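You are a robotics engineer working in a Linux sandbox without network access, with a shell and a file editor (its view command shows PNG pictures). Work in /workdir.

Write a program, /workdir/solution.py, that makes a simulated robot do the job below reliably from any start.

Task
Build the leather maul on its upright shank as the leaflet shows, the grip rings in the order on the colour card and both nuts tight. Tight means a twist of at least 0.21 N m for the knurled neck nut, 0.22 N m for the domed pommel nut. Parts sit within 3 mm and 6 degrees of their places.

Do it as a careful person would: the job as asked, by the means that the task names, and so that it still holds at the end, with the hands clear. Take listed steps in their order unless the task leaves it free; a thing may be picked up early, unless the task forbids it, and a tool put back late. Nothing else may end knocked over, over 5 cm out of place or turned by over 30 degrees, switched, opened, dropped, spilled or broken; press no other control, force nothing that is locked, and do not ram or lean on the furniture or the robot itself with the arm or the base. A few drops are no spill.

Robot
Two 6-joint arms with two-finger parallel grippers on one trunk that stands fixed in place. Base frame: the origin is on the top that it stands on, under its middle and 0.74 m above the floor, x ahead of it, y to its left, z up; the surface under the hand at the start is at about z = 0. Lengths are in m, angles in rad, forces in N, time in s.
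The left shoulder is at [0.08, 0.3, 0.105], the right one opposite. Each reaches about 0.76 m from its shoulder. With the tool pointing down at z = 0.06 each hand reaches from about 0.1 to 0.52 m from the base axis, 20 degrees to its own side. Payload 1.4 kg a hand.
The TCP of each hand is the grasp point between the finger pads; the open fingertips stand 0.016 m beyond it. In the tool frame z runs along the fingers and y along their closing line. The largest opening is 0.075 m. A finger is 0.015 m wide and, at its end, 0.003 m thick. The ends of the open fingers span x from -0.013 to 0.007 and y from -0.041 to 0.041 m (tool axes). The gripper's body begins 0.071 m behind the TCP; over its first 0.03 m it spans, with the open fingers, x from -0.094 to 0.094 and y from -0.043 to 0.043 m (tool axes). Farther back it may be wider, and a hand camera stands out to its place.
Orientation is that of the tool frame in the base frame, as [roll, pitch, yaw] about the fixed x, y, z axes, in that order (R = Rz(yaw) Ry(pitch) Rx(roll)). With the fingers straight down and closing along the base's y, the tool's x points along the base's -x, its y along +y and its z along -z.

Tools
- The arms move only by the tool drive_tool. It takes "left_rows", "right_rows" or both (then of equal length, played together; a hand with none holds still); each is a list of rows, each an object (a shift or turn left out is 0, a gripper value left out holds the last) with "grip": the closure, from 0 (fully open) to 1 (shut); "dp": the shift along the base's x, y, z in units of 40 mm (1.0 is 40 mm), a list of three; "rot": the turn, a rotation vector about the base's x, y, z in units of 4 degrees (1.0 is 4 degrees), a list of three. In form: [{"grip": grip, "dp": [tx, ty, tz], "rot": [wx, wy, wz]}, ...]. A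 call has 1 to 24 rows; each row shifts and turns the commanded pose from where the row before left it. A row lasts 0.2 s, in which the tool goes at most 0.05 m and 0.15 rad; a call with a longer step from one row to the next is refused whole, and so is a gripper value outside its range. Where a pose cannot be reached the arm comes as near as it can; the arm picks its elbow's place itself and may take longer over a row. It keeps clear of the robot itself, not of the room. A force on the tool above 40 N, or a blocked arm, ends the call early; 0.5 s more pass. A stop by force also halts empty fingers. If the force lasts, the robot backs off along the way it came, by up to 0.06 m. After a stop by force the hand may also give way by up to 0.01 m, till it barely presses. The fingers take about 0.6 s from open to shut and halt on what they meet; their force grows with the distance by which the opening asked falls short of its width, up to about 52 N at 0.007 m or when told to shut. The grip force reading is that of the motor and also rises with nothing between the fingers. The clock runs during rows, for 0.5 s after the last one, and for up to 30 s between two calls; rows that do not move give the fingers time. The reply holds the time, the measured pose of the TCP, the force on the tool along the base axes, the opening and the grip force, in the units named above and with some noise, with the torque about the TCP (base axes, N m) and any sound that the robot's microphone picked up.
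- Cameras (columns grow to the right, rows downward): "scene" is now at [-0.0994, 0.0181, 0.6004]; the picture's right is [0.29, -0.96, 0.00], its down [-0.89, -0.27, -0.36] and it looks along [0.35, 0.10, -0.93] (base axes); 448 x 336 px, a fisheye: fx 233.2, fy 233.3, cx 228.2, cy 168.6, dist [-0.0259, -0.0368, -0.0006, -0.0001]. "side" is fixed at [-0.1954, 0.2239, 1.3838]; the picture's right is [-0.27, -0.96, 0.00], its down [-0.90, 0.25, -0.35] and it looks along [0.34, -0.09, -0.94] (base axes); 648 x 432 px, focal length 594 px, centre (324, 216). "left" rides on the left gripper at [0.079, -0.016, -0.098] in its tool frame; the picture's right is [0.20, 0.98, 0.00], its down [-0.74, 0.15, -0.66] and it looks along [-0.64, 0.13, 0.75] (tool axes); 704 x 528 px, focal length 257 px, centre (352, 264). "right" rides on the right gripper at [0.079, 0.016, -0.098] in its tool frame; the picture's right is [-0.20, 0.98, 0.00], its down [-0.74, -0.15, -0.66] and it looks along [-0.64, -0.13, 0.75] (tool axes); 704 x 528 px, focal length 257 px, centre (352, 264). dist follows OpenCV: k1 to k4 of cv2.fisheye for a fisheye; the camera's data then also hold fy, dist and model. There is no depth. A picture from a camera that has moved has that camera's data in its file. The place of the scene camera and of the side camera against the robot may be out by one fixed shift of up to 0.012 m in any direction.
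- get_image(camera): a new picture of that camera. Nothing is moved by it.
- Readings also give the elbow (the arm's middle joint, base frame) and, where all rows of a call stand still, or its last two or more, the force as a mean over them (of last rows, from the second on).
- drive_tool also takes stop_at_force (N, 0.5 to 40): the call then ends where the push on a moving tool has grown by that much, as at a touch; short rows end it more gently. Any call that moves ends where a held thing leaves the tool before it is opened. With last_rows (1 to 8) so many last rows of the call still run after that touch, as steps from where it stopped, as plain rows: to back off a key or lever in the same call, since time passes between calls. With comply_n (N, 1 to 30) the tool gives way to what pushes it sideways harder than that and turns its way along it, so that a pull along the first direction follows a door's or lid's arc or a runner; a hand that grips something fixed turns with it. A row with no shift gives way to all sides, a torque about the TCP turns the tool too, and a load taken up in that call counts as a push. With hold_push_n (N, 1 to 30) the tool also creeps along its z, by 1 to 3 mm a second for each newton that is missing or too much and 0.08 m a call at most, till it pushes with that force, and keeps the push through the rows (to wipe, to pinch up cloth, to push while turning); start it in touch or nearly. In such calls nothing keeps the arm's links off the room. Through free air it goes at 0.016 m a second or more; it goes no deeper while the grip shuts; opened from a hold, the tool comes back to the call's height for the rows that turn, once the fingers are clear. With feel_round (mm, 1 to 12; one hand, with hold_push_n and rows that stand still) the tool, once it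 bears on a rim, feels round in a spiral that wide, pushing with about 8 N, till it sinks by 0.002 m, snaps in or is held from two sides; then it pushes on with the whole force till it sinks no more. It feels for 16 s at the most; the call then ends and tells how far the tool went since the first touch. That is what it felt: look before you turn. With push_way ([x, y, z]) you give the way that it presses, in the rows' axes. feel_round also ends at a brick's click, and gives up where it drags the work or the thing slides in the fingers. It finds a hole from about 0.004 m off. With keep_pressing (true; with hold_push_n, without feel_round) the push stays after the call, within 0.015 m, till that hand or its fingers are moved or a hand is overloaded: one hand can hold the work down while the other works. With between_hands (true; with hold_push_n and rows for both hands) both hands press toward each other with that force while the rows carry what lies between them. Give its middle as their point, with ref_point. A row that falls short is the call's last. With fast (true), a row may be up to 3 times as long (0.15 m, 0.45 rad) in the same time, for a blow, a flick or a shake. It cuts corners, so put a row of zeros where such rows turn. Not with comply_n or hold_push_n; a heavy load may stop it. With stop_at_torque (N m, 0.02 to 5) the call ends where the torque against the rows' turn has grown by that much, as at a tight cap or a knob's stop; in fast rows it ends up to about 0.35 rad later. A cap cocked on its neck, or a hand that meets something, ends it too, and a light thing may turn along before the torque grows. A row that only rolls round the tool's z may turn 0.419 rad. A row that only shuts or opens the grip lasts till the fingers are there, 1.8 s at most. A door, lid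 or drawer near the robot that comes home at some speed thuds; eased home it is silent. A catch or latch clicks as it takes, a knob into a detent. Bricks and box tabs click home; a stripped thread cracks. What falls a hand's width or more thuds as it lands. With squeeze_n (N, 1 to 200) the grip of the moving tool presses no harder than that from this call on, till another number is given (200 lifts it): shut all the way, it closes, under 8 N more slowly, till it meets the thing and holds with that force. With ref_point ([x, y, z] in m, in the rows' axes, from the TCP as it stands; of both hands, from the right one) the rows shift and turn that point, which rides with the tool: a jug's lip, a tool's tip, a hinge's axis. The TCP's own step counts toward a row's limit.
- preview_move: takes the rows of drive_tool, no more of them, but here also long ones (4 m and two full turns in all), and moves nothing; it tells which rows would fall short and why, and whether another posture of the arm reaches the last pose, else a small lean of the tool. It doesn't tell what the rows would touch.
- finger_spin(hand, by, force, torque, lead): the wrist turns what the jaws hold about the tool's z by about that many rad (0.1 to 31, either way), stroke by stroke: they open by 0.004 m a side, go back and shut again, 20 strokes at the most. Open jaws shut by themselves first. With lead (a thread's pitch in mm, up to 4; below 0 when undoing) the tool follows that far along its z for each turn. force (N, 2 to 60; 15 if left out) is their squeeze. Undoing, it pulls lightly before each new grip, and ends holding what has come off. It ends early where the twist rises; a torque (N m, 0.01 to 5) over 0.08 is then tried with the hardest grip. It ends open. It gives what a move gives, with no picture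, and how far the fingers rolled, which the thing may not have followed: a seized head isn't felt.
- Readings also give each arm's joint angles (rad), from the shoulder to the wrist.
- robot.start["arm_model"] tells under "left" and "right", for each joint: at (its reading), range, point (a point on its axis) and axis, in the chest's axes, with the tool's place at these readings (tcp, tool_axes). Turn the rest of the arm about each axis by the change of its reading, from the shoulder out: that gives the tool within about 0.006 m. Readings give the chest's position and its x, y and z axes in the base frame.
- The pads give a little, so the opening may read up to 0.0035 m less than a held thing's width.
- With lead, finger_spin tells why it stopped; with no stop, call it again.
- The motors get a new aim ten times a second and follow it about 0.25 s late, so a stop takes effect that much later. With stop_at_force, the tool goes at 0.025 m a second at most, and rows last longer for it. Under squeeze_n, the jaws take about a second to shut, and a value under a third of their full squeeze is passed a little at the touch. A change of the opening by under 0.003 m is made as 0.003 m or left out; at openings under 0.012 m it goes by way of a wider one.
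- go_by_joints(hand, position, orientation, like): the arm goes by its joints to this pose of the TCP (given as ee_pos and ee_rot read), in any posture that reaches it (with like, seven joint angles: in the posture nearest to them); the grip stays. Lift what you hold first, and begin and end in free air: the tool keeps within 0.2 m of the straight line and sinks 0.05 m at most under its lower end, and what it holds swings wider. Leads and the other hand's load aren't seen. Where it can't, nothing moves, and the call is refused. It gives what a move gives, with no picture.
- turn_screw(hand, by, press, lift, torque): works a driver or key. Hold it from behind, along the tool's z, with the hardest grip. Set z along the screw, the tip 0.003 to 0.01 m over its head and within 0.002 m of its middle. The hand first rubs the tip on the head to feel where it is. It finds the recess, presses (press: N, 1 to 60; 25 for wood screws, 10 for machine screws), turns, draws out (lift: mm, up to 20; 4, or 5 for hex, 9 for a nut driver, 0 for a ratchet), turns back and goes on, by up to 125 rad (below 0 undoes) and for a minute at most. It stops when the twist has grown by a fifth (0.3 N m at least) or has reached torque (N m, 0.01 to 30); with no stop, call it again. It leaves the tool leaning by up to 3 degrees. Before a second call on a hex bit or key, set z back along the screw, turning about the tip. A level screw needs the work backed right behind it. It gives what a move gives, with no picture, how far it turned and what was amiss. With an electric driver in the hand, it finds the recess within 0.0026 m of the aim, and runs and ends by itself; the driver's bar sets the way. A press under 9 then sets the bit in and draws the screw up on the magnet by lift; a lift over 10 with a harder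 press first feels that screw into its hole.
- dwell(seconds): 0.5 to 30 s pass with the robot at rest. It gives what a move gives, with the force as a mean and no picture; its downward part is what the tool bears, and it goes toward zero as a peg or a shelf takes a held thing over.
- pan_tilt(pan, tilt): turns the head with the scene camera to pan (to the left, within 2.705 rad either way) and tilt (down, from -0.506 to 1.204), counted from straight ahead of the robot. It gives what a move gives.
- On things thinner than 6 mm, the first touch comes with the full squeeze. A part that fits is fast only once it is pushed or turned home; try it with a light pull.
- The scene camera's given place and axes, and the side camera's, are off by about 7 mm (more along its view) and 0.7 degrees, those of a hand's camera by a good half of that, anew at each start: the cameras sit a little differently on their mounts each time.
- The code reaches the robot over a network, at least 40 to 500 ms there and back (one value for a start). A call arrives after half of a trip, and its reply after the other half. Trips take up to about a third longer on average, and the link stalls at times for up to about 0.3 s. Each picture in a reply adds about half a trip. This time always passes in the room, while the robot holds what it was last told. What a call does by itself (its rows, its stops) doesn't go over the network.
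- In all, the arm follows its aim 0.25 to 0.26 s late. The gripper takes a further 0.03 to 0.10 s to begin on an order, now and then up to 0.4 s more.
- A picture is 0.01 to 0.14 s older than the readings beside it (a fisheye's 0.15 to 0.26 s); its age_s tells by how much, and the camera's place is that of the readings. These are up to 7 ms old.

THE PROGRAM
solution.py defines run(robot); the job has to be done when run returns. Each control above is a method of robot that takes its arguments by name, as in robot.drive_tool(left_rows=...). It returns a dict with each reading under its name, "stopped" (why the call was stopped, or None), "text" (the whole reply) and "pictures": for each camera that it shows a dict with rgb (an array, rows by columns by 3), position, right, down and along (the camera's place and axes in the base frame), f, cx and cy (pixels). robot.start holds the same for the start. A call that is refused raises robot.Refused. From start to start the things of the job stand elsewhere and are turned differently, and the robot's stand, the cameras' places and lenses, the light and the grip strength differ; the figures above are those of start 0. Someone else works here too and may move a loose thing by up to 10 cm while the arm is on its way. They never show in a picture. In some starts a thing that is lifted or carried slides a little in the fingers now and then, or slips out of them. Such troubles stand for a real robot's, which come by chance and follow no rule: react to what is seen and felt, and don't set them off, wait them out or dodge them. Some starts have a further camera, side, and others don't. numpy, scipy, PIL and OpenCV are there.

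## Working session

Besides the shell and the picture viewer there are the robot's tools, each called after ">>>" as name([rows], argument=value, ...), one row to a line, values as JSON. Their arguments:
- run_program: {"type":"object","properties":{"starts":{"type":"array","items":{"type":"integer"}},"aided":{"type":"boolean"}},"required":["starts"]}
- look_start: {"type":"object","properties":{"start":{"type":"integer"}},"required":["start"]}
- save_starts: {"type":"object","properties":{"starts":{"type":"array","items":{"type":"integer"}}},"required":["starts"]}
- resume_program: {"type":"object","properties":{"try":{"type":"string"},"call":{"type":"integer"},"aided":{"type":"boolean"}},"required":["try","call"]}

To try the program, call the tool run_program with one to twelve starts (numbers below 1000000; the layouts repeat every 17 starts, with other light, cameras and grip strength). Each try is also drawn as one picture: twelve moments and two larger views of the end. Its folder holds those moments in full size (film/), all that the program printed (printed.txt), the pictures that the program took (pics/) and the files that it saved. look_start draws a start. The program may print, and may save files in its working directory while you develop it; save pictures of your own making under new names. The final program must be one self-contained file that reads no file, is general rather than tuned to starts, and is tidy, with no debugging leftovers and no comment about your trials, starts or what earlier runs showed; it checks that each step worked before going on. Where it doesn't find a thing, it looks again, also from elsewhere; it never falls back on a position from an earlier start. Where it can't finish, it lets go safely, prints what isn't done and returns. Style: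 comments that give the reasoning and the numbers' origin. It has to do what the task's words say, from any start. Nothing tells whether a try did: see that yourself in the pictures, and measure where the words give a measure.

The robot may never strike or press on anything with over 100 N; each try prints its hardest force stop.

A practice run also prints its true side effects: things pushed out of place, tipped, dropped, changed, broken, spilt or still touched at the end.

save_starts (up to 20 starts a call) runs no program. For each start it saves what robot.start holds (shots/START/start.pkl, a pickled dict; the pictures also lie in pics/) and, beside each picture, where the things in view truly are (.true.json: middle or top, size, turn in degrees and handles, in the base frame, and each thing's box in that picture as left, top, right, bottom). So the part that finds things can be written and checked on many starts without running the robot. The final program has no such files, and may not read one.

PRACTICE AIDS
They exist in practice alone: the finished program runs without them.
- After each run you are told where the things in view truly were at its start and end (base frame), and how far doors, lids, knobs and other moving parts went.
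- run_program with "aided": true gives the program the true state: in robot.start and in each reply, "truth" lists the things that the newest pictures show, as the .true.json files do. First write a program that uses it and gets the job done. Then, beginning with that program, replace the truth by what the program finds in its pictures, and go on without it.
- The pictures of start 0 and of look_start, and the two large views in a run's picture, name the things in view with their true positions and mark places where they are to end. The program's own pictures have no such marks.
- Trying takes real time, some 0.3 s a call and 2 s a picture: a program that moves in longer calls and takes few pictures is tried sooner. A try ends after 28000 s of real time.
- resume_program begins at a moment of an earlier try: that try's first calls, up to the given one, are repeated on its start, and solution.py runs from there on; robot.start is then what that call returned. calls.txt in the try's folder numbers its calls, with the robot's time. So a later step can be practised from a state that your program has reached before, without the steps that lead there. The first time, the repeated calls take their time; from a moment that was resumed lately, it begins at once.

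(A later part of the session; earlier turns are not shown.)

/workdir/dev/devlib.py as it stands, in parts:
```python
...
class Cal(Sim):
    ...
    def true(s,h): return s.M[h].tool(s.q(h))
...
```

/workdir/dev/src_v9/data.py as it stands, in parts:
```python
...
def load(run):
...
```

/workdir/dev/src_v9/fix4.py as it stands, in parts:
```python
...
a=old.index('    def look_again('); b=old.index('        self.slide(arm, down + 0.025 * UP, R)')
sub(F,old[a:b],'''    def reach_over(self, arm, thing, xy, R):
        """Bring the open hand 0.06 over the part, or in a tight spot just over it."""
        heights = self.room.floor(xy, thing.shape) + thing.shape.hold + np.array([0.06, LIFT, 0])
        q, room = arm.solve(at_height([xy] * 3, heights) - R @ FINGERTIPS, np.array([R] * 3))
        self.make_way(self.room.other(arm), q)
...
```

```bash
cd /workdir/src; cat p1_arm.py
```

```text
import cv2
import numpy as np
from scipy.ndimage import maximum_filter
from scipy.optimize import linear_sum_assignment
from scipy.spatial.distance import cdist
from scipy.spatial.transform import Rotation

UP = np.array([0.0, 0.0, 1.0])
DEG = np.pi / 180
from dev_note import note, checkpoint, dump, dump_seat, true_state, true_nut, flip_test  # dev


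class Trouble(Exception):
    """A step that did not work; the text says which."""


# ---------------------------------------------------------------------------- geometry

def norm(v):
    return np.linalg.norm(v, axis=-1)


def unit(v):
    return v / np.maximum(norm(v), 1e-12)[..., None]


def rot(vector):
    return Rotation.from_rotvec(vector).as_matrix()


def rotvec(R):
    return Rotation.from_matrix(R).as_rotvec()


def turn(axis, angle):
    """Rotations about x, y or z (0, 1, 2) for an array of angles."""
    i, j = (axis + 1) % 3, (axis + 2) % 3
    R = np.zeros(np.shape(angle) + (3, 3))
    R[..., axis, axis] = 1
    R[..., i, i] = R[..., j, j] = np.cos(angle)
    R[..., j, i] = np.sin(angle)
    R[..., i, j] = -R[..., j, i]
    return R


def aim(yaw, pitch):
    """Tool axes with the closing line level and the fingers `pitch` up from straight down,
    leaning toward the compass direction `yaw`."""
    return turn(2, yaw) @ turn(1, np.pi - pitch)


def at_height(xy, z):
    xy = np.asarray(xy)[..., :2]
    return np.concatenate([xy, np.zeros(xy.shape[:-1] + (1,)) + np.asarray(z)[..., None]], -1)


def grid(*axes):
    return np.stack(np.meshgrid(*axes, indexing="ij"), -1).reshape(-1, len(axes))


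COMPASS = turn(2, np.arange(16) * np.pi / 8)[..., 0]      # level directions all round


def picture_pose(picture):
    axes = np.array([picture["right"], picture["down"], picture["along"]]).T
    return np.array(picture["position"], float), Rotation.from_matrix(axes).as_matrix()


# ---------------------------------------------------------------------------- one arm

# Balls that cover the gripper, as x, y, z, radius in tool axes: the data sheet's spans, and
# the rest as the two hands' cameras show it. A finger's y counts from its pad.
FINGER_BALLS = np.array([[-0.003, 0.002, 0.010, 0.009], [-0.005, 0.004, -0.006, 0.012],
                         [-0.012, 0.008, -0.028, 0.017], [-0.008, 0.013, -0.058, 0.019],
                         [-0.045, 0.013, -0.058, 0.024], [-0.081, 0.016, -0.061, 0.014]])
BODY_BALLS = np.array([[-0.019, 0.022, -0.092, 0.028], [-0.019, -0.022, -0.092, 0.028],
                       [-0.069, 0.022, -0.092, 0.028], [-0.069, -0.022, -0.092, 0.028],
                       [-0.078, 0.0, -0.084, 0.020], [-0.078, 0.0, -0.102, 0.019],
                       [-0.044, 0.0, -0.125, 0.036], [-0.044, 0.0, -0.170, 0.055]])
LINK_RADII = [0.040] + [0.045] * 10       # the wrist's motor, then five balls each on forearm and upper arm
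FULL_GAP = 0.075
# Corners of the last 36 mm of a finger, from its outline in the hand's own pictures.
FINGER_END = np.array([[5.2, 0.5, 16], [5.2, 3.5, 16], [-7.4, 0.5, 16], [-7.4, 3.5, 16],
                       [-8.2, 0.5, -20], [6.1, 0.5, -20], [6.1, 8.6, -20]]) / 1000


class Arm:
    """Kinematics of one arm, as read and as it truly stands.

    Joint angles q always mean readings. The true pose differs from the read one by degrees
    and centimetres; `errors` describes that and is estimated from the arm's own pictures:
    6 joint offsets, sag per N m of joints 2 to 4, shift (3) and tilt (2) of the foot, and
    shift (3) and turn (3) of the camera on its mount. USUAL and SPREAD are the mean and the
    scatter that such fits give for this make of arm; its foot leans back by a degree.
    """

    USUAL = np.r_[np.zeros(6), 0.06 * DEG, np.zeros(6), -1 * DEG, np.zeros(6)]
    SPREAD = np.r_[np.array([0.7, 1.2, 1.2, 3, 1.5, 3, 0.05, 0.15, 0.35]) * DEG, 0.015, 0.008, 0.006,
                   [0.45 * DEG] * 2, [0.004] * 3, [0.35 * DEG] * 3]
    AXES = (2, 1, 1, 1, 0, 2)

    def __init__(self, start, hand):
        self.hand = hand
        self.errors = self.USUAL
        self.load = None
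        self.opened = FULL_GAP            # how wide the fingers were when they were last open
        self._measure(start["arm_model"][hand], np.array(start["chest position"]))
        self.read(start)
        p, R = self.fk(self.q)
        eye, eye_axes = picture_pose(start["pictures"][hand])
        self.eye, self.eye_axes = R.T @ (eye - p), R.T @ eye_axes
        self.poses = self._free_poses()

    def _measure(self, model, chest):
        """Link vectors, from the maker's model turned back to where the arm stands straight up."""
        used = [i for i, axis in enumerate(model["axis"]) if np.any(axis)]
        axes, points = unit(np.array(model["axis"])[used]), np.array(model["point"])[used] + chest
        tcp = np.array(model["tcp"]) + chest
        straight = np.array([0, 0, 0, 0, np.pi / 2, 0])
        for i in reversed(range(6)):
            R = rot(axes[i] * (straight[i] - model["at"][used[i]]))
            tcp = points[i] + R @ (tcp - points[i])
            points[i + 1:] = points[i] + (points[i + 1:] - points[i]) @ R.T
            axes[i + 1:] = axes[i + 1:] @ R.T
        sign = np.sign(axes[range(6), self.AXES])
        self.limits = np.sort((np.array(model["range"])[used] - straight[:, None]) * sign[:, None])
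        wrist = [points[5, 0], 0, points[4, 2]]
        nodes = np.array([points[0] * [1, 1, 0], *points[1:4], wrist, wrist, tcp])
        nodes[:, 1] = points[0, 1]
        self.foot, self.links = nodes[0], np.diff(nodes, axis=0)

    def _free_poses(self):
        """A fixed spread of postures above the table, to look from and to route through."""
        low = [0.10, -110 * DEG, 0.10, -70 * DEG, -15 * DEG, -20 * DEG]
        high = [0.45, 110 * DEG, 0.40, 70 * DEG, 65 * DEG, 20 * DEG]
        reach, bearing, z, yaw, pitch, roll = np.random.default_rng(0).uniform(low, high, (30000, 6)).T
        p = self.foot + np.c_[reach * np.cos(bearing), reach * np.sin(bearing), z]
        q = self.ik(p, aim(bearing + yaw, pitch) @ turn(2, roll))[0]
        return q[(self.room(q) > 0.12) & self.over_table(q)]

    def over_table(self, q):
        """Whether the hand is well inside the table's edges. Nothing is known of what stands beyond."""
        p = self.fk(q)[0]
        return (abs(p[:, 1]) < 0.52) & (p[:, 0] > 0.08)

    def read(self, reply):
        R = Rotation.from_euler("xyz", reply[self.hand + "_ee_rot"]).as_matrix()
        self.q = self.ik(np.array(reply[self.hand + "_ee_pos"]), R)[0]
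        self.gap = reply[self.hand + "_finger_gap"]
        self.force = np.array(reply[self.hand + "_force"])
        self.torque = np.array(reply[self.hand + "_wrist_torque"])

    def _chain(self, q):
        """Places of foot, joints and TCP, and the tool's axes."""
        R, points = np.eye(3), [self.foot + np.zeros(q.shape[:-1] + (3,))]
        for i, axis in enumerate(self.AXES):
            R = R @ turn(axis, q[..., i])
            points.append(points[-1] + R @ self.links[i])
        return np.stack(points, -2), R

    def fk(self, q):
        points, R = self._chain(q)
        return points[..., -1, :], R

    def ik(self, p, R):
        """Elbow-up joint angles, and the room (rad) left to the nearest limit."""
        wrist = p - R @ self.links[5] - self.foot
        q1 = np.arctan2(wrist[..., 1], wrist[..., 0])
        M = turn(2, -q1) @ R
        lean = np.arctan2(M[..., 0, 2], M[..., 2, 2]) % (2 * np.pi)
        q5 = -np.arcsin(np.clip(M[..., 1, 2], -1, 1))
        q6 = np.arctan2(M[..., 1, 0], M[..., 1, 1])
        x = norm(wrist[..., :2]) - self.links[0, 0] - self.links[3, 2] * np.sin(lean)
        z = wrist[..., 2] - self.links[0, 2] - self.links[3, 2] * np.cos(lean)
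        a, b = norm(self.links[1:3])
        bend = np.arccos(np.clip((x * x + z * z - a * a - b * b) / (2 * a * b), -1, 1))
        q2 = np.arctan2(x, z) - np.arctan2(b * np.sin(bend), a + b * np.cos(bend))
        q3 = bend - np.arctan2(self.links[2, 0], self.links[2, 2])
        q = np.stack([q1, q2, q3, lean - q2 - q3, q5, q6], -1)
        return q, self.room(q)

    def room(self, q):
        # Under 0.55 rad on joint 3 the elbow is nearly straight and the arm steers badly.
        return np.minimum(np.minimum(q - self.limits[:, 0], self.limits[:, 1] - q).min(-1), q[..., 2] - 0.55)

    def outreach(self, q):
        """How far the wrist is in front of the first joint's axis, behind which `ik` does not hold."""
        return sum(turn(1, q[..., 1:i + 1].sum(-1))[..., 0, :] @ self.links[i] for i in range(4))

    def _bend(self, q, errors):
        """True joint angles less read ones. Weights (N m at full lever) are rough guesses for an
        arm of this size; the estimated sag makes up for them."""
        hand = 1.3 * np.sin(q[..., 1:4].sum(-1))
        forearm = 4.8 * np.sin(q[..., 1:3].sum(-1) + np.arctan2(self.links[2, 0], self.links[2, 2]))
        upper_arm = 8.0 * np.sin(q[..., 1])
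        bend = np.zeros(q.shape) + errors[:6]
        bend[..., 1:4] += errors[6:9] * np.stack([hand + forearm + upper_arm, hand + forearm, hand], -1)
        return bend

    def true_foot(self):
        return self.foot + self.errors[9:12]

    def skeleton(self, q, errors=None):
        errors = self.errors if errors is None else errors
        points, R = self._chain(q + self._bend(q, errors))
        tilt = rot([*errors[12:14], 0])
        return self.foot + errors[9:12] + (points - self.foot) @ tilt.T, tilt @ R

    def tool(self, q=None, errors=None):
        """Where the TCP truly is, and the tool's true axes."""
        points, R = self.skeleton(self.q if q is None else q, errors)
        return points[..., -1, :], R

    def camera(self, q=None, errors=None):
        errors = self.errors if errors is None else errors
        p, R = self.tool(q, errors)
        return p + R @ (self.eye + errors[14:17]), R @ rot(errors[17:20]) @ self.eye_axes

    def solve(self, p, R):
        """Readings at which the tool truly stands at p, R, and their room."""
        tilt = rot([*self.errors[12:14], 0])
        true, room = self.ik(self.foot + (p - self.foot - self.errors[9:12]) @ tilt, tilt.T @ R)
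        q = true - self._bend(true - self._bend(true, self.errors), self.errors)
        return q, np.minimum(room + 0.1, self.room(q))

    def frames(self, q, points):
        """Whether the camera at each posture has each point in the part of its picture that the
        fingers leave free, and the lines from the camera to the points."""
        eye, axes = self.camera(q)
        rays = points - eye[..., None, :]
        local = rays @ axes
        across, down = np.moveaxis(local[..., :2] / np.maximum(local[..., 2:], 1e-3), -1, 0)
        return (abs(across) < 1.2) & (down > -0.88) & (down < np.where(abs(across) > 0.7, 0, -0.3)), rays

    def finger(self, side):
        """Corners of a finger's end (side 1 or -1) in tool axes."""
        return (FINGER_END + [0, self.gap / 2, 0]) * [1, side, 1]

    def hand_balls(self, gap):
        """Fingers first, then body, camera and what is carried."""
        finger = FINGER_BALLS + [0, gap / 2, 0, 0]
        # The camera is a cube behind its lens, on a stalk from the wrist; the other hand's pictures show both.
        camera = self.eye - 0.014 * self.eye_axes[:, 2]
        stalk = np.linspace([-0.02, 0, -0.125, 0.012], [*camera, 0.012], 6)[1:-1]
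        balls = [finger, finger * [1, -1, 1, 1], BODY_BALLS, stalk, [[*camera, 0.023]]]
        if self.load:
            balls.append([[*self.load.centre, self.load.shape.bulk]])
        return np.concatenate(balls)

    def balls(self, q=None, gap=None, errors=None):
        """Centres and radii of balls that cover the hand and then the links."""
        q = self.q if q is None else q
        points, R = self.skeleton(q, errors)
        hand = self.hand_balls(self.gap if gap is None else gap)
        along = np.linspace(1, 0.2, 5)[:, None]
        # The motor of joint 5 stands out from the wrist along that joint's axis, to 0.088.
        motor = points[..., 4, :] + 0.065 * unit(np.cross(points[..., 4, :] - points[..., 3, :], turn(2, q[..., 0])[..., 1]))
        centres = [points[..., 6:, :] + hand[:, :3] @ np.swapaxes(R, -1, -2), motor[..., None, :]]
        centres += [points[..., [i], :] * (1 - along) + points[..., [i + 1], :] * along for i in (2, 1)]
        return np.concatenate(centres, -2), np.r_[hand[:, 3], LINK_RADII]
```

```bash
cd /workdir/src; cat p2_room.py
```

```text
from p1_arm import *  # build


# ---------------------------------------------------------------------------- the things

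class Shape:
    """A turned part, given by the radius of the bore in its top face and by its outline as
    (radius, height) pairs, all in mm."""

    def __init__(self, name, bore, *outline):
        self.name, self.bore = name, bore / 1000
        self.profile = np.array(outline) / 1000
        self.radius, self.height = self.profile.max(0)
        self.middle = self.height / 2
        # Fingertips go almost down to the table, but take the tall head above its middle.
        self.hold = 0.003 if self.height < 0.03 else 0.04
        self.bulk = np.hypot(self.radius, self.height / 2)
        angle = np.linspace(0, 2 * np.pi, 48, endpoint=False)
        self.points = np.array([[r * np.cos(a), r * np.sin(a), z - self.middle]
                                for r, z in self.profile for a in angle])


# Sizes of the kit, measured in calibrated pictures.
HEAD = Shape("head", 6.2, (25, 0), (28, 3), (28, 57), (25, 60))
WIDE_WASHER = Shape("wide washer", 6, (22, 0), (23, 1), (23, 7), (22, 8))
NECK_NUT = Shape("neck nut", 5.6, (15.5, 0), (16.3, 1), (16.3, 13), (15.5, 14))
RING = Shape("ring", 4.2, (15, 0), (16, 1), (16, 9), (15, 10))
SMALL_WASHER = Shape("small washer", 4.2, (15, 0), (16, 1), (16, 7), (15, 8))
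POMMEL = Shape("pommel nut", 0, (14, 0), (17, 4), (18, 10), (17, 15), (14, 19), (7, 22))
# On its side the head has to be pinched at the height of its axis.
LYING_HEAD = Shape("head", 6.2, *HEAD.profile * 1000)
LYING_HEAD.hold = 0.022
# The leaflet's order, from the bottom up.
ORDER = [HEAD, WIDE_WASHER, NECK_NUT] + [RING] * 9 + [SMALL_WASHER, POMMEL]
PLATE = np.array([0.09, 0.12, 0.008])    # the board under the socket
SOCKET_TOP = 0.020
SEATS = SOCKET_TOP + np.cumsum([0] + [shape.height for shape in ORDER])
TIP = 0.211                              # height of the shank's upper end
ROD = 0.004                              # radius of its upper half
LEAN = 30 * DEG                          # card and leaflet lean back by this
ARMS_APART = 0.04                        # the robot itself keeps its arms this far apart


class Box:
    """An upright box. `size` is along its heading, across it, and up."""

    def __init__(self, xy, yaw, size):
        self.xy, self.yaw, self.size = np.array(xy, float), yaw, np.array(size)

    def local(self, points):
        return (points - at_height(self.xy, 0)) @ turn(2, self.yaw)

    def distance(self, points):
        return norm(np.maximum(abs(self.local(points)) - self.size * [0.5, 0.5, 1], 0))


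class Sign(Box):
    """Card or leaflet: a sheet that leans back over its foot and faces against its heading."""

    def distance(self, points):
        x, _, z = np.moveaxis(self.local(points), -1, 0)
        return np.maximum(super().distance(points), z * np.sin(LEAN) - (x + self.size[0] / 2) * np.cos(LEAN))

    def face(self, right, up):
        """Points of the sheet, counted from the middle of its lower edge."""
        local = np.stack(np.broadcast_arrays(up * np.sin(LEAN) - self.size[0] / 2, -right, up * np.cos(LEAN)), -1)
        return at_height(self.xy, 0) + local @ turn(2, self.yaw).T


CARD_SIZE = (0.100, 0.200, 0.135)
LEAFLET_SIZE = (0.193, 0.420, 0.265)
# The card's nine colour stripes, from number 1 at the head end: 0.064 wide, 0.01 high.
STRIPES = 0.0305 + 0.01137 * np.arange(9)
STRIPE_MIDDLE = 0.004


class Room:
    """What is known to stand on the table, and how far points are from it."""

    def __init__(self, start):
        self.arms = [Arm(start, hand) for hand in ("left", "right")]
        self.things = []
        self.card = self.leaflet = self.plate = None
        self.base_plates = [Box(arm.foot[:2], 0, (0.072, 0.2, 0.006)) for arm in self.arms]
        self.guarded = [Box(arm.foot[:2], 0, (0.075, 0.215, 0.06)) for arm in self.arms]
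        self.built = SOCKET_TOP           # how high the shank is filled
        self.jostled = False              # whether it may have been left leaning
        # Until the survey is done, the head's camera and each arm can be 25 mm out.
        self.doubt = 0.04

    def other(self, arm):
        return self.arms[arm is self.arms[0]]

    def posts(self, skip=None):
        """Upright cylinders as x, y, radius, top."""
        posts = [(-0.02, 0, 0.06, 0.25), (-0.07, 0, 0.06, 0.7)]      # the head's mast leans back
        posts += [(*thing.xy, thing.shape.radius, thing.shape.height) for thing in self.things if thing is not skip]
        if self.plate and skip is not self.plate:
            # The socket, then head, grip and rod with the 2 to 3 mm that they can lean.
            steps = (0.033, SOCKET_TOP), (0.03, min(self.built, SEATS[2])), (0.019, self.built), (ROD + 0.003, TIP)
            posts += [(*self.plate.xy, *step) for step in steps]
        return np.array(posts)

    def distance(self, points, skip=None):
        """Distance to all but the table top and the arms."""
        under = self.plate if skip in self.things and self.floor(skip.xy, skip.shape) else None
        return np.minimum(cylinder_distance(points, self.posts(skip)), self.box_distance(points, under))

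    def box_distance(self, points, skip=None):
        boxes = (self.card, self.leaflet, self.plate, *self.base_plates)
        return np.min([box.distance(points) for box in boxes if box not in (None, skip)], 0)

    def floor(self, xy, shape):
        """How much the plate raises a part at xy: 5 mm if it leans on the edge, 8 mm if on top."""
        return 0.006 * (self.plate.distance(at_height(xy, 0)) < shape.radius - 0.005)

    def arm_distance(self, points, arm):
        centres, radii = arm.balls()
        nearest = (cdist(points.reshape(-1, 3), centres) - radii).min(1).reshape(points.shape[:-1])
        return np.minimum(nearest, base_distance(points, arm.true_foot()))

    def guard_distance(self, arm, q, gap):
        """For each ball of the hand, the distance to where the robot refuses to take it: near the
        feet, the shoulder and the upper arm. It goes by its readings; the sizes are from preview_move."""
        centres = arm.balls(q, gap, 0 * arm.errors)[0]
        hand, upper_arm = centres[..., :-len(LINK_RADII), :], centres[..., -5:, :]
        shoulder = arm.foot + turn(2, q[..., :1]) @ [0.033, 0, 0.105]
        return np.min([norm(hand - shoulder) - 0.042, norm(hand[..., None, :] - upper_arm[..., None, :, :]).min(-1) - 0.032,
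                       *(box.distance(hand) for box in self.guarded), base_distance(hand, arm.foot)], 0)

    def clearance(self, arm, q, gap=None, touching=None, alone=False):
        """Free space around the arm at postures q. With `touching`, fingers and load may meet
        that thing and the table; with `alone`, all of the other arm but its base is taken to be away."""
        centres, radii = arm.balls(q, gap)
        hand = len(radii) - len(LINK_RADII)
        free = np.minimum(self.distance(centres) - self.doubt, centres[..., 2])
        if touching:
            working = list(range(2 * len(FINGER_BALLS))) + [hand - 1] * bool(arm.load)
            free[..., working] = self.distance(centres[..., working, :], touching)
        other = self.other(arm)
        apart = base_distance(centres, other.true_foot()) if alone else self.arm_distance(centres, other)
        free = np.minimum(free, apart - ARMS_APART)
        free[..., :hand] = np.minimum(free[..., :hand], self.guard_distance(arm, q, gap))
        return np.minimum((free - radii).min(-1), arm.outreach(q))

    def in_sight(self, arm, q, points, stop_short=0.035):
        """Whether the camera of the arm at posture q has a free line to each point."""
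        samples = sight_lines(arm.camera(q)[0], points, stop_short)
        free = np.minimum(self.distance(samples), self.arm_distance(samples, self.other(arm)))
        return np.minimum(free, base_distance(samples, arm.true_foot())).min(0) > 0


def sight_lines(eye, points, stop_short):
    rays = points - eye
    return eye + np.linspace(0.02, norm(rays) - stop_short, 40)[..., None] * unit(rays)


def cylinder_distance(points, posts):
    flat = points.reshape(-1, 3)
    beside = np.maximum(cdist(flat[:, :2], posts[:, :2]) - posts[:, 2], 0)
    above = np.maximum(flat[:, 2:] - posts[:, 3], 0)
    return np.sqrt((beside * beside + above * above).min(1)).reshape(points.shape[:-1])


def base_distance(points, foot):
    return cylinder_distance(points, np.array([[*foot[:2], 0.055, 0.155]]))
```

```bash
cd /workdir; ls runs/059_start263 runs/059_start263/pics | head -40; cat runs/059_start263/printed.txt | cut -c1-200 | head -70; ls shots/8 shots/8/pics; python3 - <<'E'
import json
for s in (0,8,13,16,4):
    import glob
    for f in glob.glob(f'/workdir/shots/{s}/pics/*scene*.true.json')[:1]:
        d=json.load(open(f))
        print(s,[ (t.get('name')) for t in (d if isinstance(d,list) else d.get('things',d))][:30])
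E
```

```text
runs/059_start263:
calls.txt
film
film.png
pics
printed.txt
solution.py

runs/059_start263/pics:
085_scene.json
085_scene.png
086_left.json
086_left.png
087_right.json
087_right.png
clock: 140.0
left_ee_pos: [0.2516, 0.2374, 0.2205]
left_ee_rot: [-3.124, 0.576, 3.028]
left_force: [1.2, -0.2, 0.0]
left_wrist_torque: [-0.01, 0.02, 0.01]
left_finger_gap: 0.075
left_gripper_force: 0.1
left_joint angles: [0.37, -0.539, 0.0, 1.878, 1.237, 1.693, 0.216]
left_elbow: [-0.048, 0.3421, 0.332]
right_ee_pos: [0.1987, -0.3593, 0.2689]
right_ee_rot: [-3.122, 0.761, 2.7]
right_force: [0.2, -0.7, -0.6]
right_wrist_torque: [-0.04, 0.01, -0.05]
right_finger_gap: 0.075
right_gripper_force: 0.0
right_joint angles: [-0.312, -0.759, 0.0, 1.792, 1.354, 1.679, 0.094]
right_elbow: [-0.094, -0.2498, 0.296]
left joints allow a turn about the tool's z of: [2.618, -1.92]
the left forearm leant on something, up to 23 N
chest position: [-0.0002, -0.0, 0.1049]
chest axes: [[1.0, 0.0, 0.0], [0.0, 1.0, 0.0], [0.0, 0.0, 1.0]]
head pan, tilt: [0.0, 1.1]
stops so far: 1
stopped in row 9 (left hand): the arm was blocked; the commanded pose is now the measured one
clock: 144.9
left_ee_pos: [0.2516, 0.2374, 0.2205]
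left_ee_rot: [-3.124, 0.576, 3.028]
left_force: [0.4, -0.9, 0.8]
left_mean force: [0.02, 0.2, -0.18]
left_wrist_torque: [0.04, 0.01, 0.0]
left_finger_gap: 0.075
left_gripper_force: 0.0
left_joint angles: [0.37, -0.539, 0.0, 1.878, 1.237, 1.693, 0.216]
left_elbow: [-0.048, 0.3421, 0.332]
right_ee_pos: [0.1987, -0.3593, 0.2689]
right_ee_rot: [-3.122, 0.761, 2.7]
right_force: [-0.9, 0.2, 0.5]
right_mean force: [-0.05, 0.0, 0.17]
right_wrist_torque: [0.01, -0.03, 0.0]
right_finger_gap: 0.075
right_gripper_force: 0.2
right_joint angles: [-0.312, -0.759, 0.0, 1.792, 1.354, 1.679, 0.094]
right_elbow: [-0.094, -0.2498, 0.296]
chest position: [-0.0002, -0.0, 0.1049]
chest axes: [[1.0, 0.0, 0.0], [0.0, 1.0, 0.0], [0.0, 0.0, 1.0]]
head pan, tilt: [0.902, 0.799]
stops so far: 1
shots/8:
pics
start.pkl

shots/8/pics:
000_left.json
000_left.png
000_left.true.json
000_right.json
000_right.png
000_right.true.json
000_scene.json
000_scene.png
000_scene.true.json
000_side.json
000_side.png
000_side.true.json
0 ['maul head', 'wide brass washer', 'leather grip ring', 'leather grip ring', 'leather grip ring', 'leather grip ring', 'leather grip ring', 'leather grip ring', 'leather grip ring', 'leather grip ring', 'leather grip ring', 'small brass washer', 'knurled neck nut', 'domed pommel nut', 'colour card', 'leaflet']
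8 ['maul head', 'wide brass washer', 'leather grip ring', 'leather grip ring', 'leather grip ring', 'leather grip ring', 'leather grip ring', 'leather grip ring', 'leather grip ring', 'leather grip ring', 'leather grip ring', 'small brass washer', 'knurled neck nut', 'domed pommel nut', 'maul shank', 'colour card']
13 ['maul head', 'wide brass washer', 'leather grip ring', 'leather grip ring', 'leather grip ring', 'leather grip ring', 'leather grip ring', 'leather grip ring', 'leather grip ring', 'leather grip ring', 'leather grip ring', 'small brass washer', 'knurled neck nut', 'domed pommel nut', 'maul shank', 'leaflet']
16 ['maul head', 'wide brass washer', 'leather grip ring', 'leather grip ring', 'leather grip ring', 'leather grip ring', 'leather grip ring', 'leather grip ring', 'leather grip ring', 'leather grip ring', 'leather grip ring', 'small brass washer', 'knurled neck nut', 'domed pommel nut', 'leaflet', 'maul shank']
4 ['maul head', 'wide brass washer', 'leather grip ring', 'leather grip ring', 'leather grip ring', 'leather grip ring', 'leather grip ring', 'leather grip ring', 'leather grip ring', 'leather grip ring', 'leather grip ring', 'small brass washer', 'knurled neck nut', 'domed pommel nut', 'maul shank', 'colour card']
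```

```bash
cd /workdir/src; cat p5_move.py
```

```text
from p4_map import *  # build


# ---------------------------------------------------------------------------- moving

FELL_SHORT = "out of reach"


class Mover:
    """Drives the arms along free paths."""

    def __init__(self, robot, room):
        self.robot, self.room = robot, room

    def drive(self, arm, rows, **options):
        """Play the rows; returns why they were cut short, or None."""
        for first in range(0, len(rows), 24):
            try:
                reply = self.robot.drive_tool(**{arm.hand + "_rows": rows[first:first + 24]}, **options)
            except self.robot.Refused as refusal:
                raise Trouble(f"a move of the {arm.hand} arm was refused ({refusal})") from None
            for each in self.room.arms:
                each.read(reply)
            # A row that the robot will not finish ends the call too, but is told only in words.
            stopped = reply["stopped"] or next((line for line in reply["text"].splitlines() if FELL_SHORT in line), None)
            if stopped:
                return stopped
        return None

    def follow(self, arm, postures):
        """Go through the postures, one row each, and come to rest. The rows count from where
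        the arm is read, so whatever the command was ahead of it (friction, load) is kept."""
        p, R = arm.fk(np.vstack([arm.q, postures]))
        rows = []
        for shift, angle in zip(np.diff(p, axis=0), rotvec(R[1:] @ np.swapaxes(R[:-1], 1, 2))):
            # A row allows 0.05 m and 0.15 rad.
            parts = int(max(norm(shift) / 0.049, norm(angle) / 0.148)) + 1
            rows += [{"dp": (shift / parts / 0.04).tolist(), "rot": (angle / parts / (4 * DEG)).tolist()}] * parts
        stopped = self.drive(arm, rows + [{}])
        # Friction and a load leave the tool up to 0.028 short; beyond that it leans on something.
        if not stopped and norm(p[-1] - arm.fk(arm.q)[0]) > 0.035:
            self.drive(arm, [{key: [-x for x in row[key]] for key in row} for row in rows[::-1]] + [{}])
            self.room.jostled = True
            return "something was in the way"
        return stopped

    def pass_through(self, arm, postures):
        stopped = self.follow(arm, postures)
        if stopped:
            raise Trouble(f"the {arm.hand} arm was stopped ({stopped})")

    def grip(self, arm, gap, squeeze=None):
        options = {"squeeze_n": squeeze} if squeeze else {}
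        arm.opened = gap or arm.opened
        self.drive(arm, [{"grip": float(np.clip(1 - gap / FULL_GAP, 0, 1))}], **options)

    def slide(self, arm, p, R, step=0.015):
        """Straight to the true pose p, R, by `step` a row."""
        p0, R0 = arm.tool()
        angle = rotvec(R @ R0.T)
        count = int(max(norm(p - p0) / step, norm(angle) / 0.1)) + 1
        part = np.arange(1, count + 1)[:, None] / count
        postures, room = arm.solve(p0 + part * (p - p0), rot(part * angle) @ R0)
        if room[-1] < -0.02:
            raise Trouble(f"the {arm.hand} arm cannot reach there")
        self.pass_through(arm, postures)

    def settle(self, arm, p, R, within, tries=5):
        """Repeat the last bit of a move until friction has let the tool arrive."""
        for _ in range(tries):
            if norm(arm.tool()[0] - p) < within:
                return
            self.slide(arm, p, R)
            # Friction and the heaviest load account for 0.013; to ask again would be to push.
            if norm(arm.tool()[0] - p) > 0.02:
                raise Trouble(f"something holds the {arm.hand} hand back")

    def sidestep(self, arm):
        """Leave a tight spot on the level, by 0.06 toward the most space; False if none is to be gained."""
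        p, R = arm.tool()
        ends = p + np.linspace(0, 0.06, 5)[:, None, None] * COMPASS
        q, room = arm.solve(ends, R)
        free = np.minimum(room / 10, self.room.clearance(arm, q))
        gain = (free[-1] - free[0]) * (free.min(0) > min(free[0, 0] - 0.001, 0.005)) * (room[-1] > 0)
        if gain.max() > 0.002:
            self.slide(arm, ends[-1, gain.argmax()], R)
        return gain.max() > 0.002

    def route(self, arm, goal, margin):
        """Postures through which straight joint moves lead to the goal with this margin, or None."""
        ends = np.array([arm.q, goal])
        at_ends = self.room.clearance(arm, ends) - 0.002

        def free(a, b):
            q = a + np.linspace(0, 1, 34)[1:-1, None, None] * (b - a)
            # Close to an end that is itself tight, the path only has to gain space gradually.
            needed = (at_ends + 0.04 * norm(q[..., None, :] - ends)).min(-1)
            return (self.room.clearance(arm, q) > np.minimum(needed, margin)).all(0)

        if free(ends[:1], ends[1:])[0]:
            return [goal]
        detour = norm(arm.poses - ends[0]) + norm(arm.poses - goal)
        # The way into a tight spot, as behind the shank, may need a corner close to it.
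        near = (ends + np.random.default_rng(0).normal(0, 0.3, (300, 1, 6))).reshape(-1, 6)
        close = cdist(arm.fk(near)[0], arm.fk(ends)[0]).min(1) < 0.15
        choices = arm.poses[np.argsort(detour)[:1500:3]], near[(arm.room(near) > 0.03) & (arm.over_table(near) | close)]
        vias = np.vstack([q[self.room.clearance(arm, q) > margin + 0.01][:200] for q in choices])
        from_start, to_goal = [], []
        for first in range(0, len(vias), 20):
            some = vias[first:first + 20]
            a, b = free(ends[0], some), free(some, goal)
            if (a & b).any():
                return [some[np.argmax(a & b)], goal]
            from_start += list(some[a])
            to_goal += list(some[b])
        for via in from_start[:15] if to_goal else []:
            joined = free(via, np.array(to_goal[:20]))
            if joined.any():
                return [via, to_goal[np.argmax(joined)], goal]
        return None

    def travel(self, arm, goal):
        """Go to the posture by a free route; False if there is none."""
        # The soft joints leave the tool a centimetre off its path, and at speed up to two.
        route = self.route(arm, goal, 0.035) or self.route(arm, goal, 0.02)
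        for q in route or []:
            p, R = arm.fk(np.linspace(arm.q, q, 30))
            length = norm(np.diff(p, axis=0)).max() * 29
            angle = norm(rotvec(R[1:] @ np.swapaxes(R[:-1], 1, 2))).max() * 29
            # Easing in and out peaks at pi/2 of the mean step.
            count = int(np.pi / 2 * max(length / 0.04, angle / 0.14)) + 1
            eased = (1 - np.cos(np.pi * np.arange(1, count + 1) / count)) / 2
            stopped = self.follow(arm, arm.q + eased[:, None] * (q - arm.q))
            if stopped and FELL_SHORT in stopped:
                return False
            if stopped:
                raise Trouble(f"the {arm.hand} arm was stopped on its way ({stopped})")
        return route is not None

    def go(self, arm, goal, within=0.0):
        """Travel to the posture, with the other arm moved aside if it is in the way."""
        other = self.room.other(arm)
        self.make_way(other, goal[None])
        if norm(arm.q - goal) < within or self.travel(arm, goal):
            return
        self.make_way(other, np.linspace(arm.q, goal, 8))
        if not (self.travel(arm, goal) or any(self.park(each) and self.travel(arm, goal) for each in (other, arm))):
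            raise Trouble(f"the {arm.hand} arm finds no free way")

    def rests(self, arm):
        """Postures with the hand drawn back over its own foot; the first points a little outward."""
        bearing = np.sign(arm.foot[1]) * np.array([25, 45, 65, 85, 5, -15]) * DEG
        p = arm.foot + np.c_[0.15 * np.cos(bearing), 0.15 * np.sin(bearing), np.full(6, 0.27)]
        return arm.solve(p, aim(bearing, np.full(6, 45 * DEG)))[0]

    def make_way(self, arm, postures):
        """Get this arm clear of the postures that the other one is about to take."""
        centres = self.room.other(arm).balls(postures)[0].reshape(-1, 3)
        radii = np.tile(self.room.other(arm).balls()[1], len(postures))
        choices = np.vstack([arm.q, self.rests(arm)])
        apart = np.array([(cdist(centres, c) - r - radii[:, None]).min() for c, r in map(arm.balls, choices)])
        for k in np.argsort(-np.minimum(apart, ARMS_APART + 0.035), kind="stable"):
            if k == 0 or self.travel(arm, choices[k]):
                return

    def park(self, arm):
        return any(norm(arm.q - q) < 0.1 or self.travel(arm, q) for q in self.rests(arm))

    def go_to_best(self, arm, postures, merit, share=lambda q: 1):
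        """Travel to the free posture with the most merit. `share` tells how much of a posture's
        merit holds; it is slow, so only the most promising ones are asked."""
        order = np.argsort(-merit)[:min(400, np.count_nonzero(merit > 0))]
        if len(order):
            order = order[self.room.clearance(arm, postures[order]) > 0.03]
        ranked = []
        for k in order[:80]:
            if len(ranked) > 3 and merit[k] < ranked[0][0]:
                break
            ranked = sorted(ranked + [(merit[k] * share(postures[k]), k)], reverse=True)
            ranked = [item for item in ranked if item[0] > 0]
        return any(self.travel(arm, postures[k]) for _, k in ranked[:5])
```

```bash
cd /workdir; python3 - <<'E'
import cv2,numpy as np
ims=[cv2.imread(f) for f in ['shots/8/pics/000_side.png','runs/059_start263/pics/085_scene.png','runs/059_start263/pics/086_left.png','shots/8/pics/000_scene.png']]
ims=[cv2.resize(i,(860,int(860*i.shape[0]/i.shape[1]))) for i in ims]
h=max(i.shape[0] for i in ims)
ims=[np.pad(i,((0,h-i.shape[0]),(0,0),(0,0))) for i in ims]
cv2.imwrite('view/a.png',np.vstack([np.hstack(ims[:2]),np.hstack(ims[2:])])); print('ok')
E
```

```text
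ok
```

View /workdir/view/a.png

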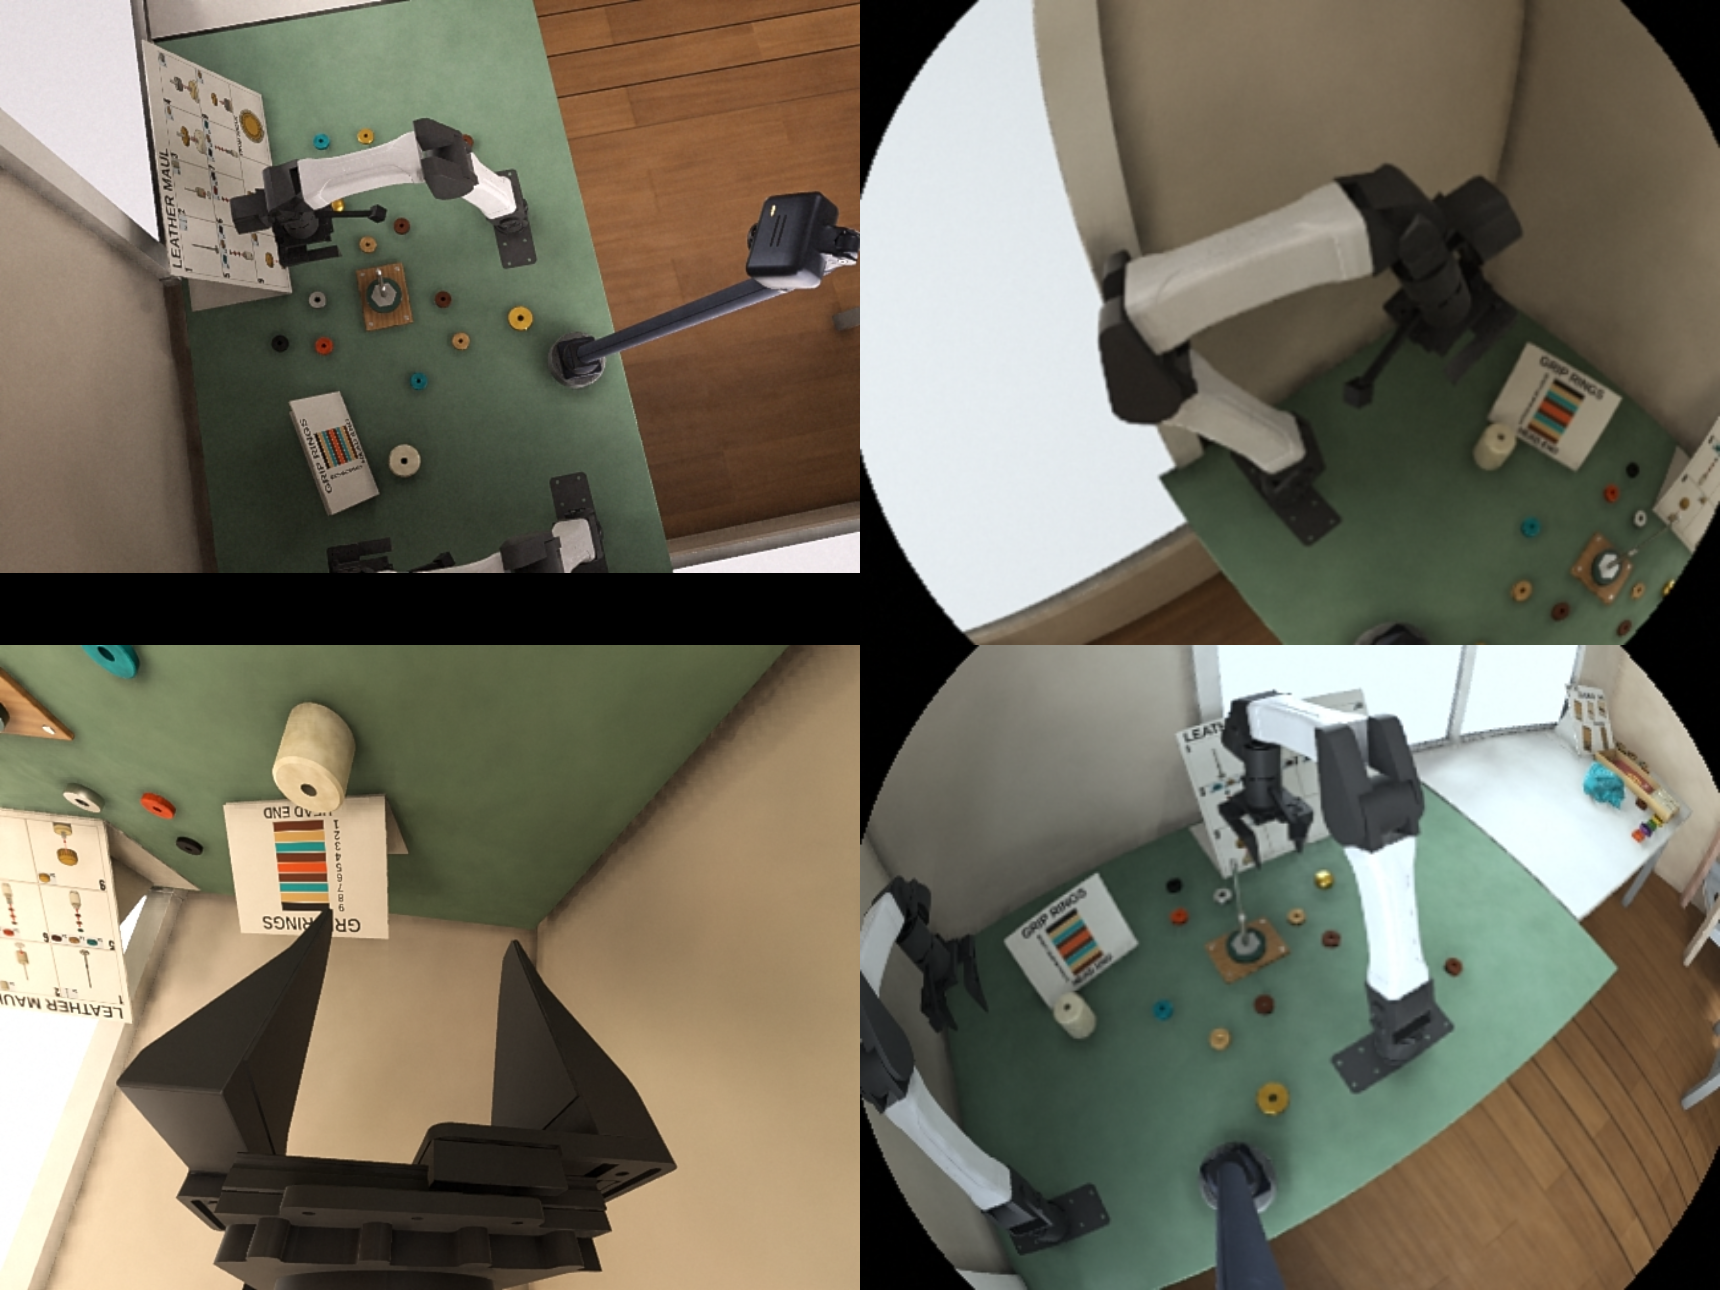

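```bash
cd /workdir/src; cat p6_look.py
```

```text
from p5_move import *  # build


# ---------------------------------------------------------------------------- finding things

# Places on the table that one of the arms can reach, 4 cm apart.
CELLS = at_height(grid(np.arange(-0.08, 0.65, 0.04), np.arange(-0.68, 0.69, 0.04)), 0.005)
SEATED = 0.004        # a part on its seat shows within 2 mm of it, and the next one 8 mm or more off


class Finder(Mover):
    """Moves the cameras about and keeps the map up to date."""

    def picture(self, arm):
        return self.robot.get_image(camera=arm.hand)["pictures"][arm.hand]

    def view(self, arm):
        return self.room.view(self.picture(arm), arm)

    def overview(self, pan=0.0, tilt=1.0):
        self.robot.pan_tilt(pan=pan, tilt=tilt)
        # The fisheye's picture is up to 0.26 s old, so the head has to rest first.
        self.robot.dwell(seconds=0.5)
        return self.room.view(self.robot.get_image(camera="scene")["pictures"]["scene"])

    def raise_hands(self):
        """Nothing is known of the table yet, so the hands go straight up and then back."""
        for arm in self.room.arms:
            self.grip(arm, FULL_GAP)
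            self.slide(arm, at_height(arm.tool()[0], 0.27), aim(0.0, 38 * DEG), step=0.03)
            self.slide(arm, *arm.tool(self.rests(arm)[0]), step=0.03)

    def find_fixtures(self):
        """The shank's plate, the card and the leaflet, roughly, from the head's camera."""
        far = np.arange(0.25, 0.76, 0.012), np.arange(-0.7, 0.71, 0.012), np.arange(-60, 61, 4) * DEG
        near = np.arange(0.12, 0.55, 0.008), np.arange(-0.5, 0.51, 0.008), np.arange(-90, 90, 15) * DEG
        wanted = [(Box, PLATE, plate_template(PLATE, 0.008), grid(*near)),
                  (Sign, CARD_SIZE, sign_template(CARD_SIZE, 0.012), grid(*far)),
                  (Sign, LEAFLET_SIZE, sign_template(LEAFLET_SIZE, 0.012), grid(*far))]
        best, views = [(0, None)] * 3, []
        for pan, tilt in ((0, 1.0), (0.5, 0.9), (-0.5, 0.9), (0, 0.7)):
            views.append(self.overview(pan, tilt))
            for k, (kind, size, template, poses) in enumerate(wanted):
                pose, score = best_pose(views[-1:], template, poses)
                if score > best[k][0]:
                    best[k] = score, kind(pose[:2], pose[2], size)
            note('fixtures', [(round(s, 2), b.xy, round(b.yaw / DEG)) for s, b in best])  # dev
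            if min(score for score, _ in best) > 0.6:
                break
        for name, (score, _) in zip(("shank", "colour card", "leaflet"), best):
            if score < 0.45:
                raise Trouble(f"the {name} was not found")
        self.room.plate, self.room.card, self.room.leaflet = (box for _, box in best)
        self.room.add_overview(views[0])

    def scan(self, arm, points, weights, used):
        """Look from where the most of these weighted points show well, and unlike the `used`
        postures. Returns the picture and how well each point showed, or None."""
        def quality(q):
            framed, rays = arm.frames(q, points)
            steep = -unit(rays)[..., 2]
            # Within 0.3 m a ring is over 27 px wide; at 0.5 m, or under 25 degrees, its bore is lost.
            return framed * np.clip((0.5 - norm(rays)) / 0.2, 0, 1) * np.clip((steep - 0.42) / 0.2, 0, 1)

        def share(q):
            worth = quality(q) * weights
            counted = worth > 0.02 * worth.max()
            return worth[counted] @ self.room.in_sight(arm, q, points[counted]) / worth.sum()

        postures = arm.poses[:2000]
        merit = quality(postures) @ weights
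        for q in used:
            merit[norm(postures - q) < 0.5] = 0
        if not self.go_to_best(arm, postures, merit, share):
            return None
        used.append(arm.q)
        picture = self.picture(arm)
        self.room.add_look(self.room.view(picture, arm))
        note('scan', arm.hand, len(self.room.things))  # dev
        return picture, quality(arm.q) * self.room.in_sight(arm, arm.q, points)

    def survey(self):
        """Calibrate each arm on seven pictures of the parts, then refine the fixtures' places."""
        room, views = self.room, []
        boxes = room.plate, room.card, room.leaflet
        edges = [sign.face(np.array([-0.4, 0, 0.4]) * sign.size[1], 0.005) for sign in boxes[1:]]
        marks = np.vstack([[at_height(t.xy, 0.005) for t in (*room.things, room.plate)], *edges])
        points = np.vstack([marks, CELLS])
        for arm in room.arms:
            weights = np.r_[np.ones(len(marks)), 0.04 * np.exp(-(norm(CELLS[:, :2] - room.plate.xy) / 0.35) ** 2)]
            used, pictures = [], []
            while len(used) < 7 or room.looks[arm] < 5 and len(used) < 12:
                picture, shown = self.scan(arm, points, weights, used) or (None, None)
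                if picture is None:
                    break
                pictures.append(picture)
                weights *= 1 - 0.5 * shown
            if room.looks[arm] < 3:
                raise Trouble(f"the {arm.hand} hand sees too few parts to be calibrated")
            # In the median of the pictures only the fingers stay sharp.
            room.add_fingers(room.view(dict(pictures[0], rgb=np.median([p["rgb"] for p in pictures], 0)), arm))
            views += [(picture, arm) for picture in pictures]
            self.park(arm)
        views = [room.view(picture, arm) for picture, arm in views]
        for box, template in zip(boxes, (plate_template, sign_template, sign_template)):
            pose = np.r_[box.xy, box.yaw]
            for slack, span in ((0.006, 0.036), (0.003, 0.006), (0.0015, 0.002)):
                around = grid(*[np.linspace(-span, span, 13)] * 2, np.linspace(-1, 1, 7) * min(span / box.size[1] * 2, 0.2))
                pose = best_pose(views, template(box.size, slack), pose + around)[0]
            note('refined', (pose[:2] - box.xy) * 1e3, (pose[2] - box.yaw) / DEG, pose[:2] * 1e3)  # dev
            box.xy, box.yaw = pose[:2], pose[2]
        room.doubt = 0.0
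        note('fingers', [len(f) for f in room.fingers.values()])  # dev

    def look_at(self, arm, points, merit, used=(), depth=0.035, allowed=lambda q: True):
        """Take the arm to where all the points are in view, which lie at most `depth` inside
        what is looked at, and away from the `used` postures. `merit` rates lines of sight."""
        framed, rays = arm.frames(arm.poses, points)
        merit = framed.all(1) * merit(rays.mean(1)) * (1 - 0.05 * norm(arm.poses - arm.q))
        for q in used:
            merit[norm(arm.poses - q) < 0.6] = 0
        return self.go_to_best(arm, arm.poses, merit,
                               lambda q: self.room.in_sight(arm, q, points, depth).all() and allowed(q))

    def inspect(self, arm, thing):
        """Whether the part shows at its place from one of two good viewpoints."""
        middle = at_height(thing.xy, thing.shape.middle)
        points = middle + 0.8 * thing.shape.bulk * np.vstack([UP, turn(2, np.arange(4) * np.pi / 2)[:, 0]])

        def merit(ray):
            return np.exp(-((norm(ray) - 0.2) / 0.1) ** 2) * np.clip(-unit(ray)[:, 2] - 0.5, 0, 0.3)

        used = []
        while len(used) < 2 and thing in self.room.things and self.look_at(arm, points, merit, used, 2 * thing.shape.bulk):
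            used.append(arm.q)
            if thing in self.room.add_look(self.view(arm)):
                return True
        return False

    def read_card(self):
        room = self.room
        corners = room.card.face(np.array([-0.04, 0.06, -0.04, 0.06]), np.array([0.02, 0.02, 0.13, 0.13]))
        facing = unit(np.cross(corners[2] - corners[0], corners[1] - corners[0]))

        def merit(ray):
            return unit(ray) @ facing * 0.2 / np.maximum(norm(ray), 0.2)

        for arm in sorted(room.arms, key=lambda arm: norm(arm.foot[:2] - room.card.xy)):
            used = []
            while len(used) < 3 and self.look_at(arm, corners, merit, used):
                used.append(arm.q)
                if room.read_card(self.view(arm)):
                    return
            self.park(arm)
        raise Trouble("the colour card could not be read")

    def find(self, index, near=None):
        """Each part is told from the others with more certainty when all are known. So the table
        is searched while any from `index` on is missing: first `near` where one was lost, then
        wherever the head's camera shows something new. If that ends without it, the result is
        the place of anything unknown that has shown."""
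        room = self.room
        unseen, bares = np.ones(len(CELLS)), []
        used = {arm: [] for arm in room.arms}
        for look in range(24):
            if not room.missing(index):
                note('assigned', room.costs.round(0))  # dev
                return None
            note('assign', room.costs.round(0))  # dev
            if look % 8 == (0 if near is None else 2):
                for arm in room.arms:
                    self.park(arm)
                for pan in (0, 0.6, -0.6)[:1 + 2 * (look > 2)]:
                    room.add_overview(self.overview(pan, 1.1))
            hints = [t for t in room.things if not t.sightings]
            weights = np.exp(-(norm(CELLS[:, :2] - room.plate.xy) / 0.4) ** 2)
            if near is not None:
                weights += 10 * np.exp(-(norm(CELLS[:, :2] - near) / 0.12) ** 2)
            points = np.vstack([CELLS, *(at_height(t.xy, 0.005) for t in hints)])
            weights = np.r_[weights * unseen, np.full(len(hints), 30)]
            focus = weights @ points / weights.sum()
            # The nearer arm takes two looks out of three.
            arm = sorted(room.arms, key=lambda arm: norm(arm.foot - focus))[look % 3 == 2]
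            self.park(room.other(arm))
            picture, shown = self.scan(arm, points, weights, used[arm]) or (None, np.zeros(len(points)))
            bares += [room.bare(room.view(picture, arm))] if picture else []
            unseen *= 1 - 0.85 * shown[:len(CELLS)]
            ruled_out = [t for t, well in zip(hints, shown[len(CELLS):]) if well > 0.5 and not t.sightings]
            room.things = [t for t in room.things if t not in ruled_out]
        room.things = [t for t in room.things if t.sightings]
        return room.stray(bares, room.missing(index)[0]) if bares and room.missing(index) else None

    def surround(self, xy):
        """Up to five views of the table round xy, from different sides."""
        weights, views = np.exp(-(norm(CELLS[:, :2] - xy) / 0.08) ** 2), []
        for arm in sorted(self.room.arms, key=lambda arm: -norm(arm.foot[:2] - xy)):
            self.park(self.room.other(arm))
            used = []
            for _ in range(5 - len(views) if arm.foot[1] * xy[1] > 0 else 2 * (abs(xy[1]) < 0.15)):
                seen = self.scan(arm, CELLS, weights, used)
                if seen:
                    views.append(self.room.view(seen[0], arm))
                    weights = weights * (1 - 0.5 * seen[1])
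        return views

    def rise(self, index, arm):
        """How far over its seat a part shows on the shank; None if the stack ends below it. It is
        enough if `arm`, which has just left the part, sees it seated; else more views are added."""
        room, shape = self.room, ORDER[index]
        centre = at_height(room.plate.xy, SEATS[index] + shape.middle)
        rises = np.arange(-0.016, np.clip(TIP - SEATS[index], 0.03, 0.09), 0.0005)
        points = centre + np.array([[0, 0, -0.01], [0, 0, 0.03]])

        def merit(ray):
            slope = np.arcsin(-unit(ray)[:, 2])
            return np.exp(-((norm(ray) - 0.17) / 0.1) ** 2 - ((slope - 0.3) / 0.4) ** 2)

        scores, used, rise = [], {each: [] for each in room.arms}, -1
        for k, viewer in enumerate([arm] + 2 * sorted(room.arms, key=lambda each: norm(each.foot - centre))):
            if viewer and (k == 0 or self.look_at(viewer, points, merit, used[viewer], 0.05)):
                used[viewer].append(viewer.q)
                view = self.view(viewer)
                scores.append(view.stack_ends(shape, centre, rises))
                score = np.mean(scores, 0)
                # The plain head shows with a score of 0.3 to 0.6, the other parts with 0.5 to 0.9,
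                # and the background of the bare rod with up to 0.4 in a single view.
                rise = rises[score.argmax()] if score.max() > (0.23 if arm and shape is HEAD else 0.33) else -1
                note('   rise', rise * 1e3, score.max(), 'this view', rises[scores[-1].argmax()] * 1e3, scores[-1].max())  # dev
                dump_seat(view, room, index, rise)  # dev
                if abs(rise) < SEATED and (arm or len(scores) > 2):
                    break
        return rise if rise > -SEATED else None
```

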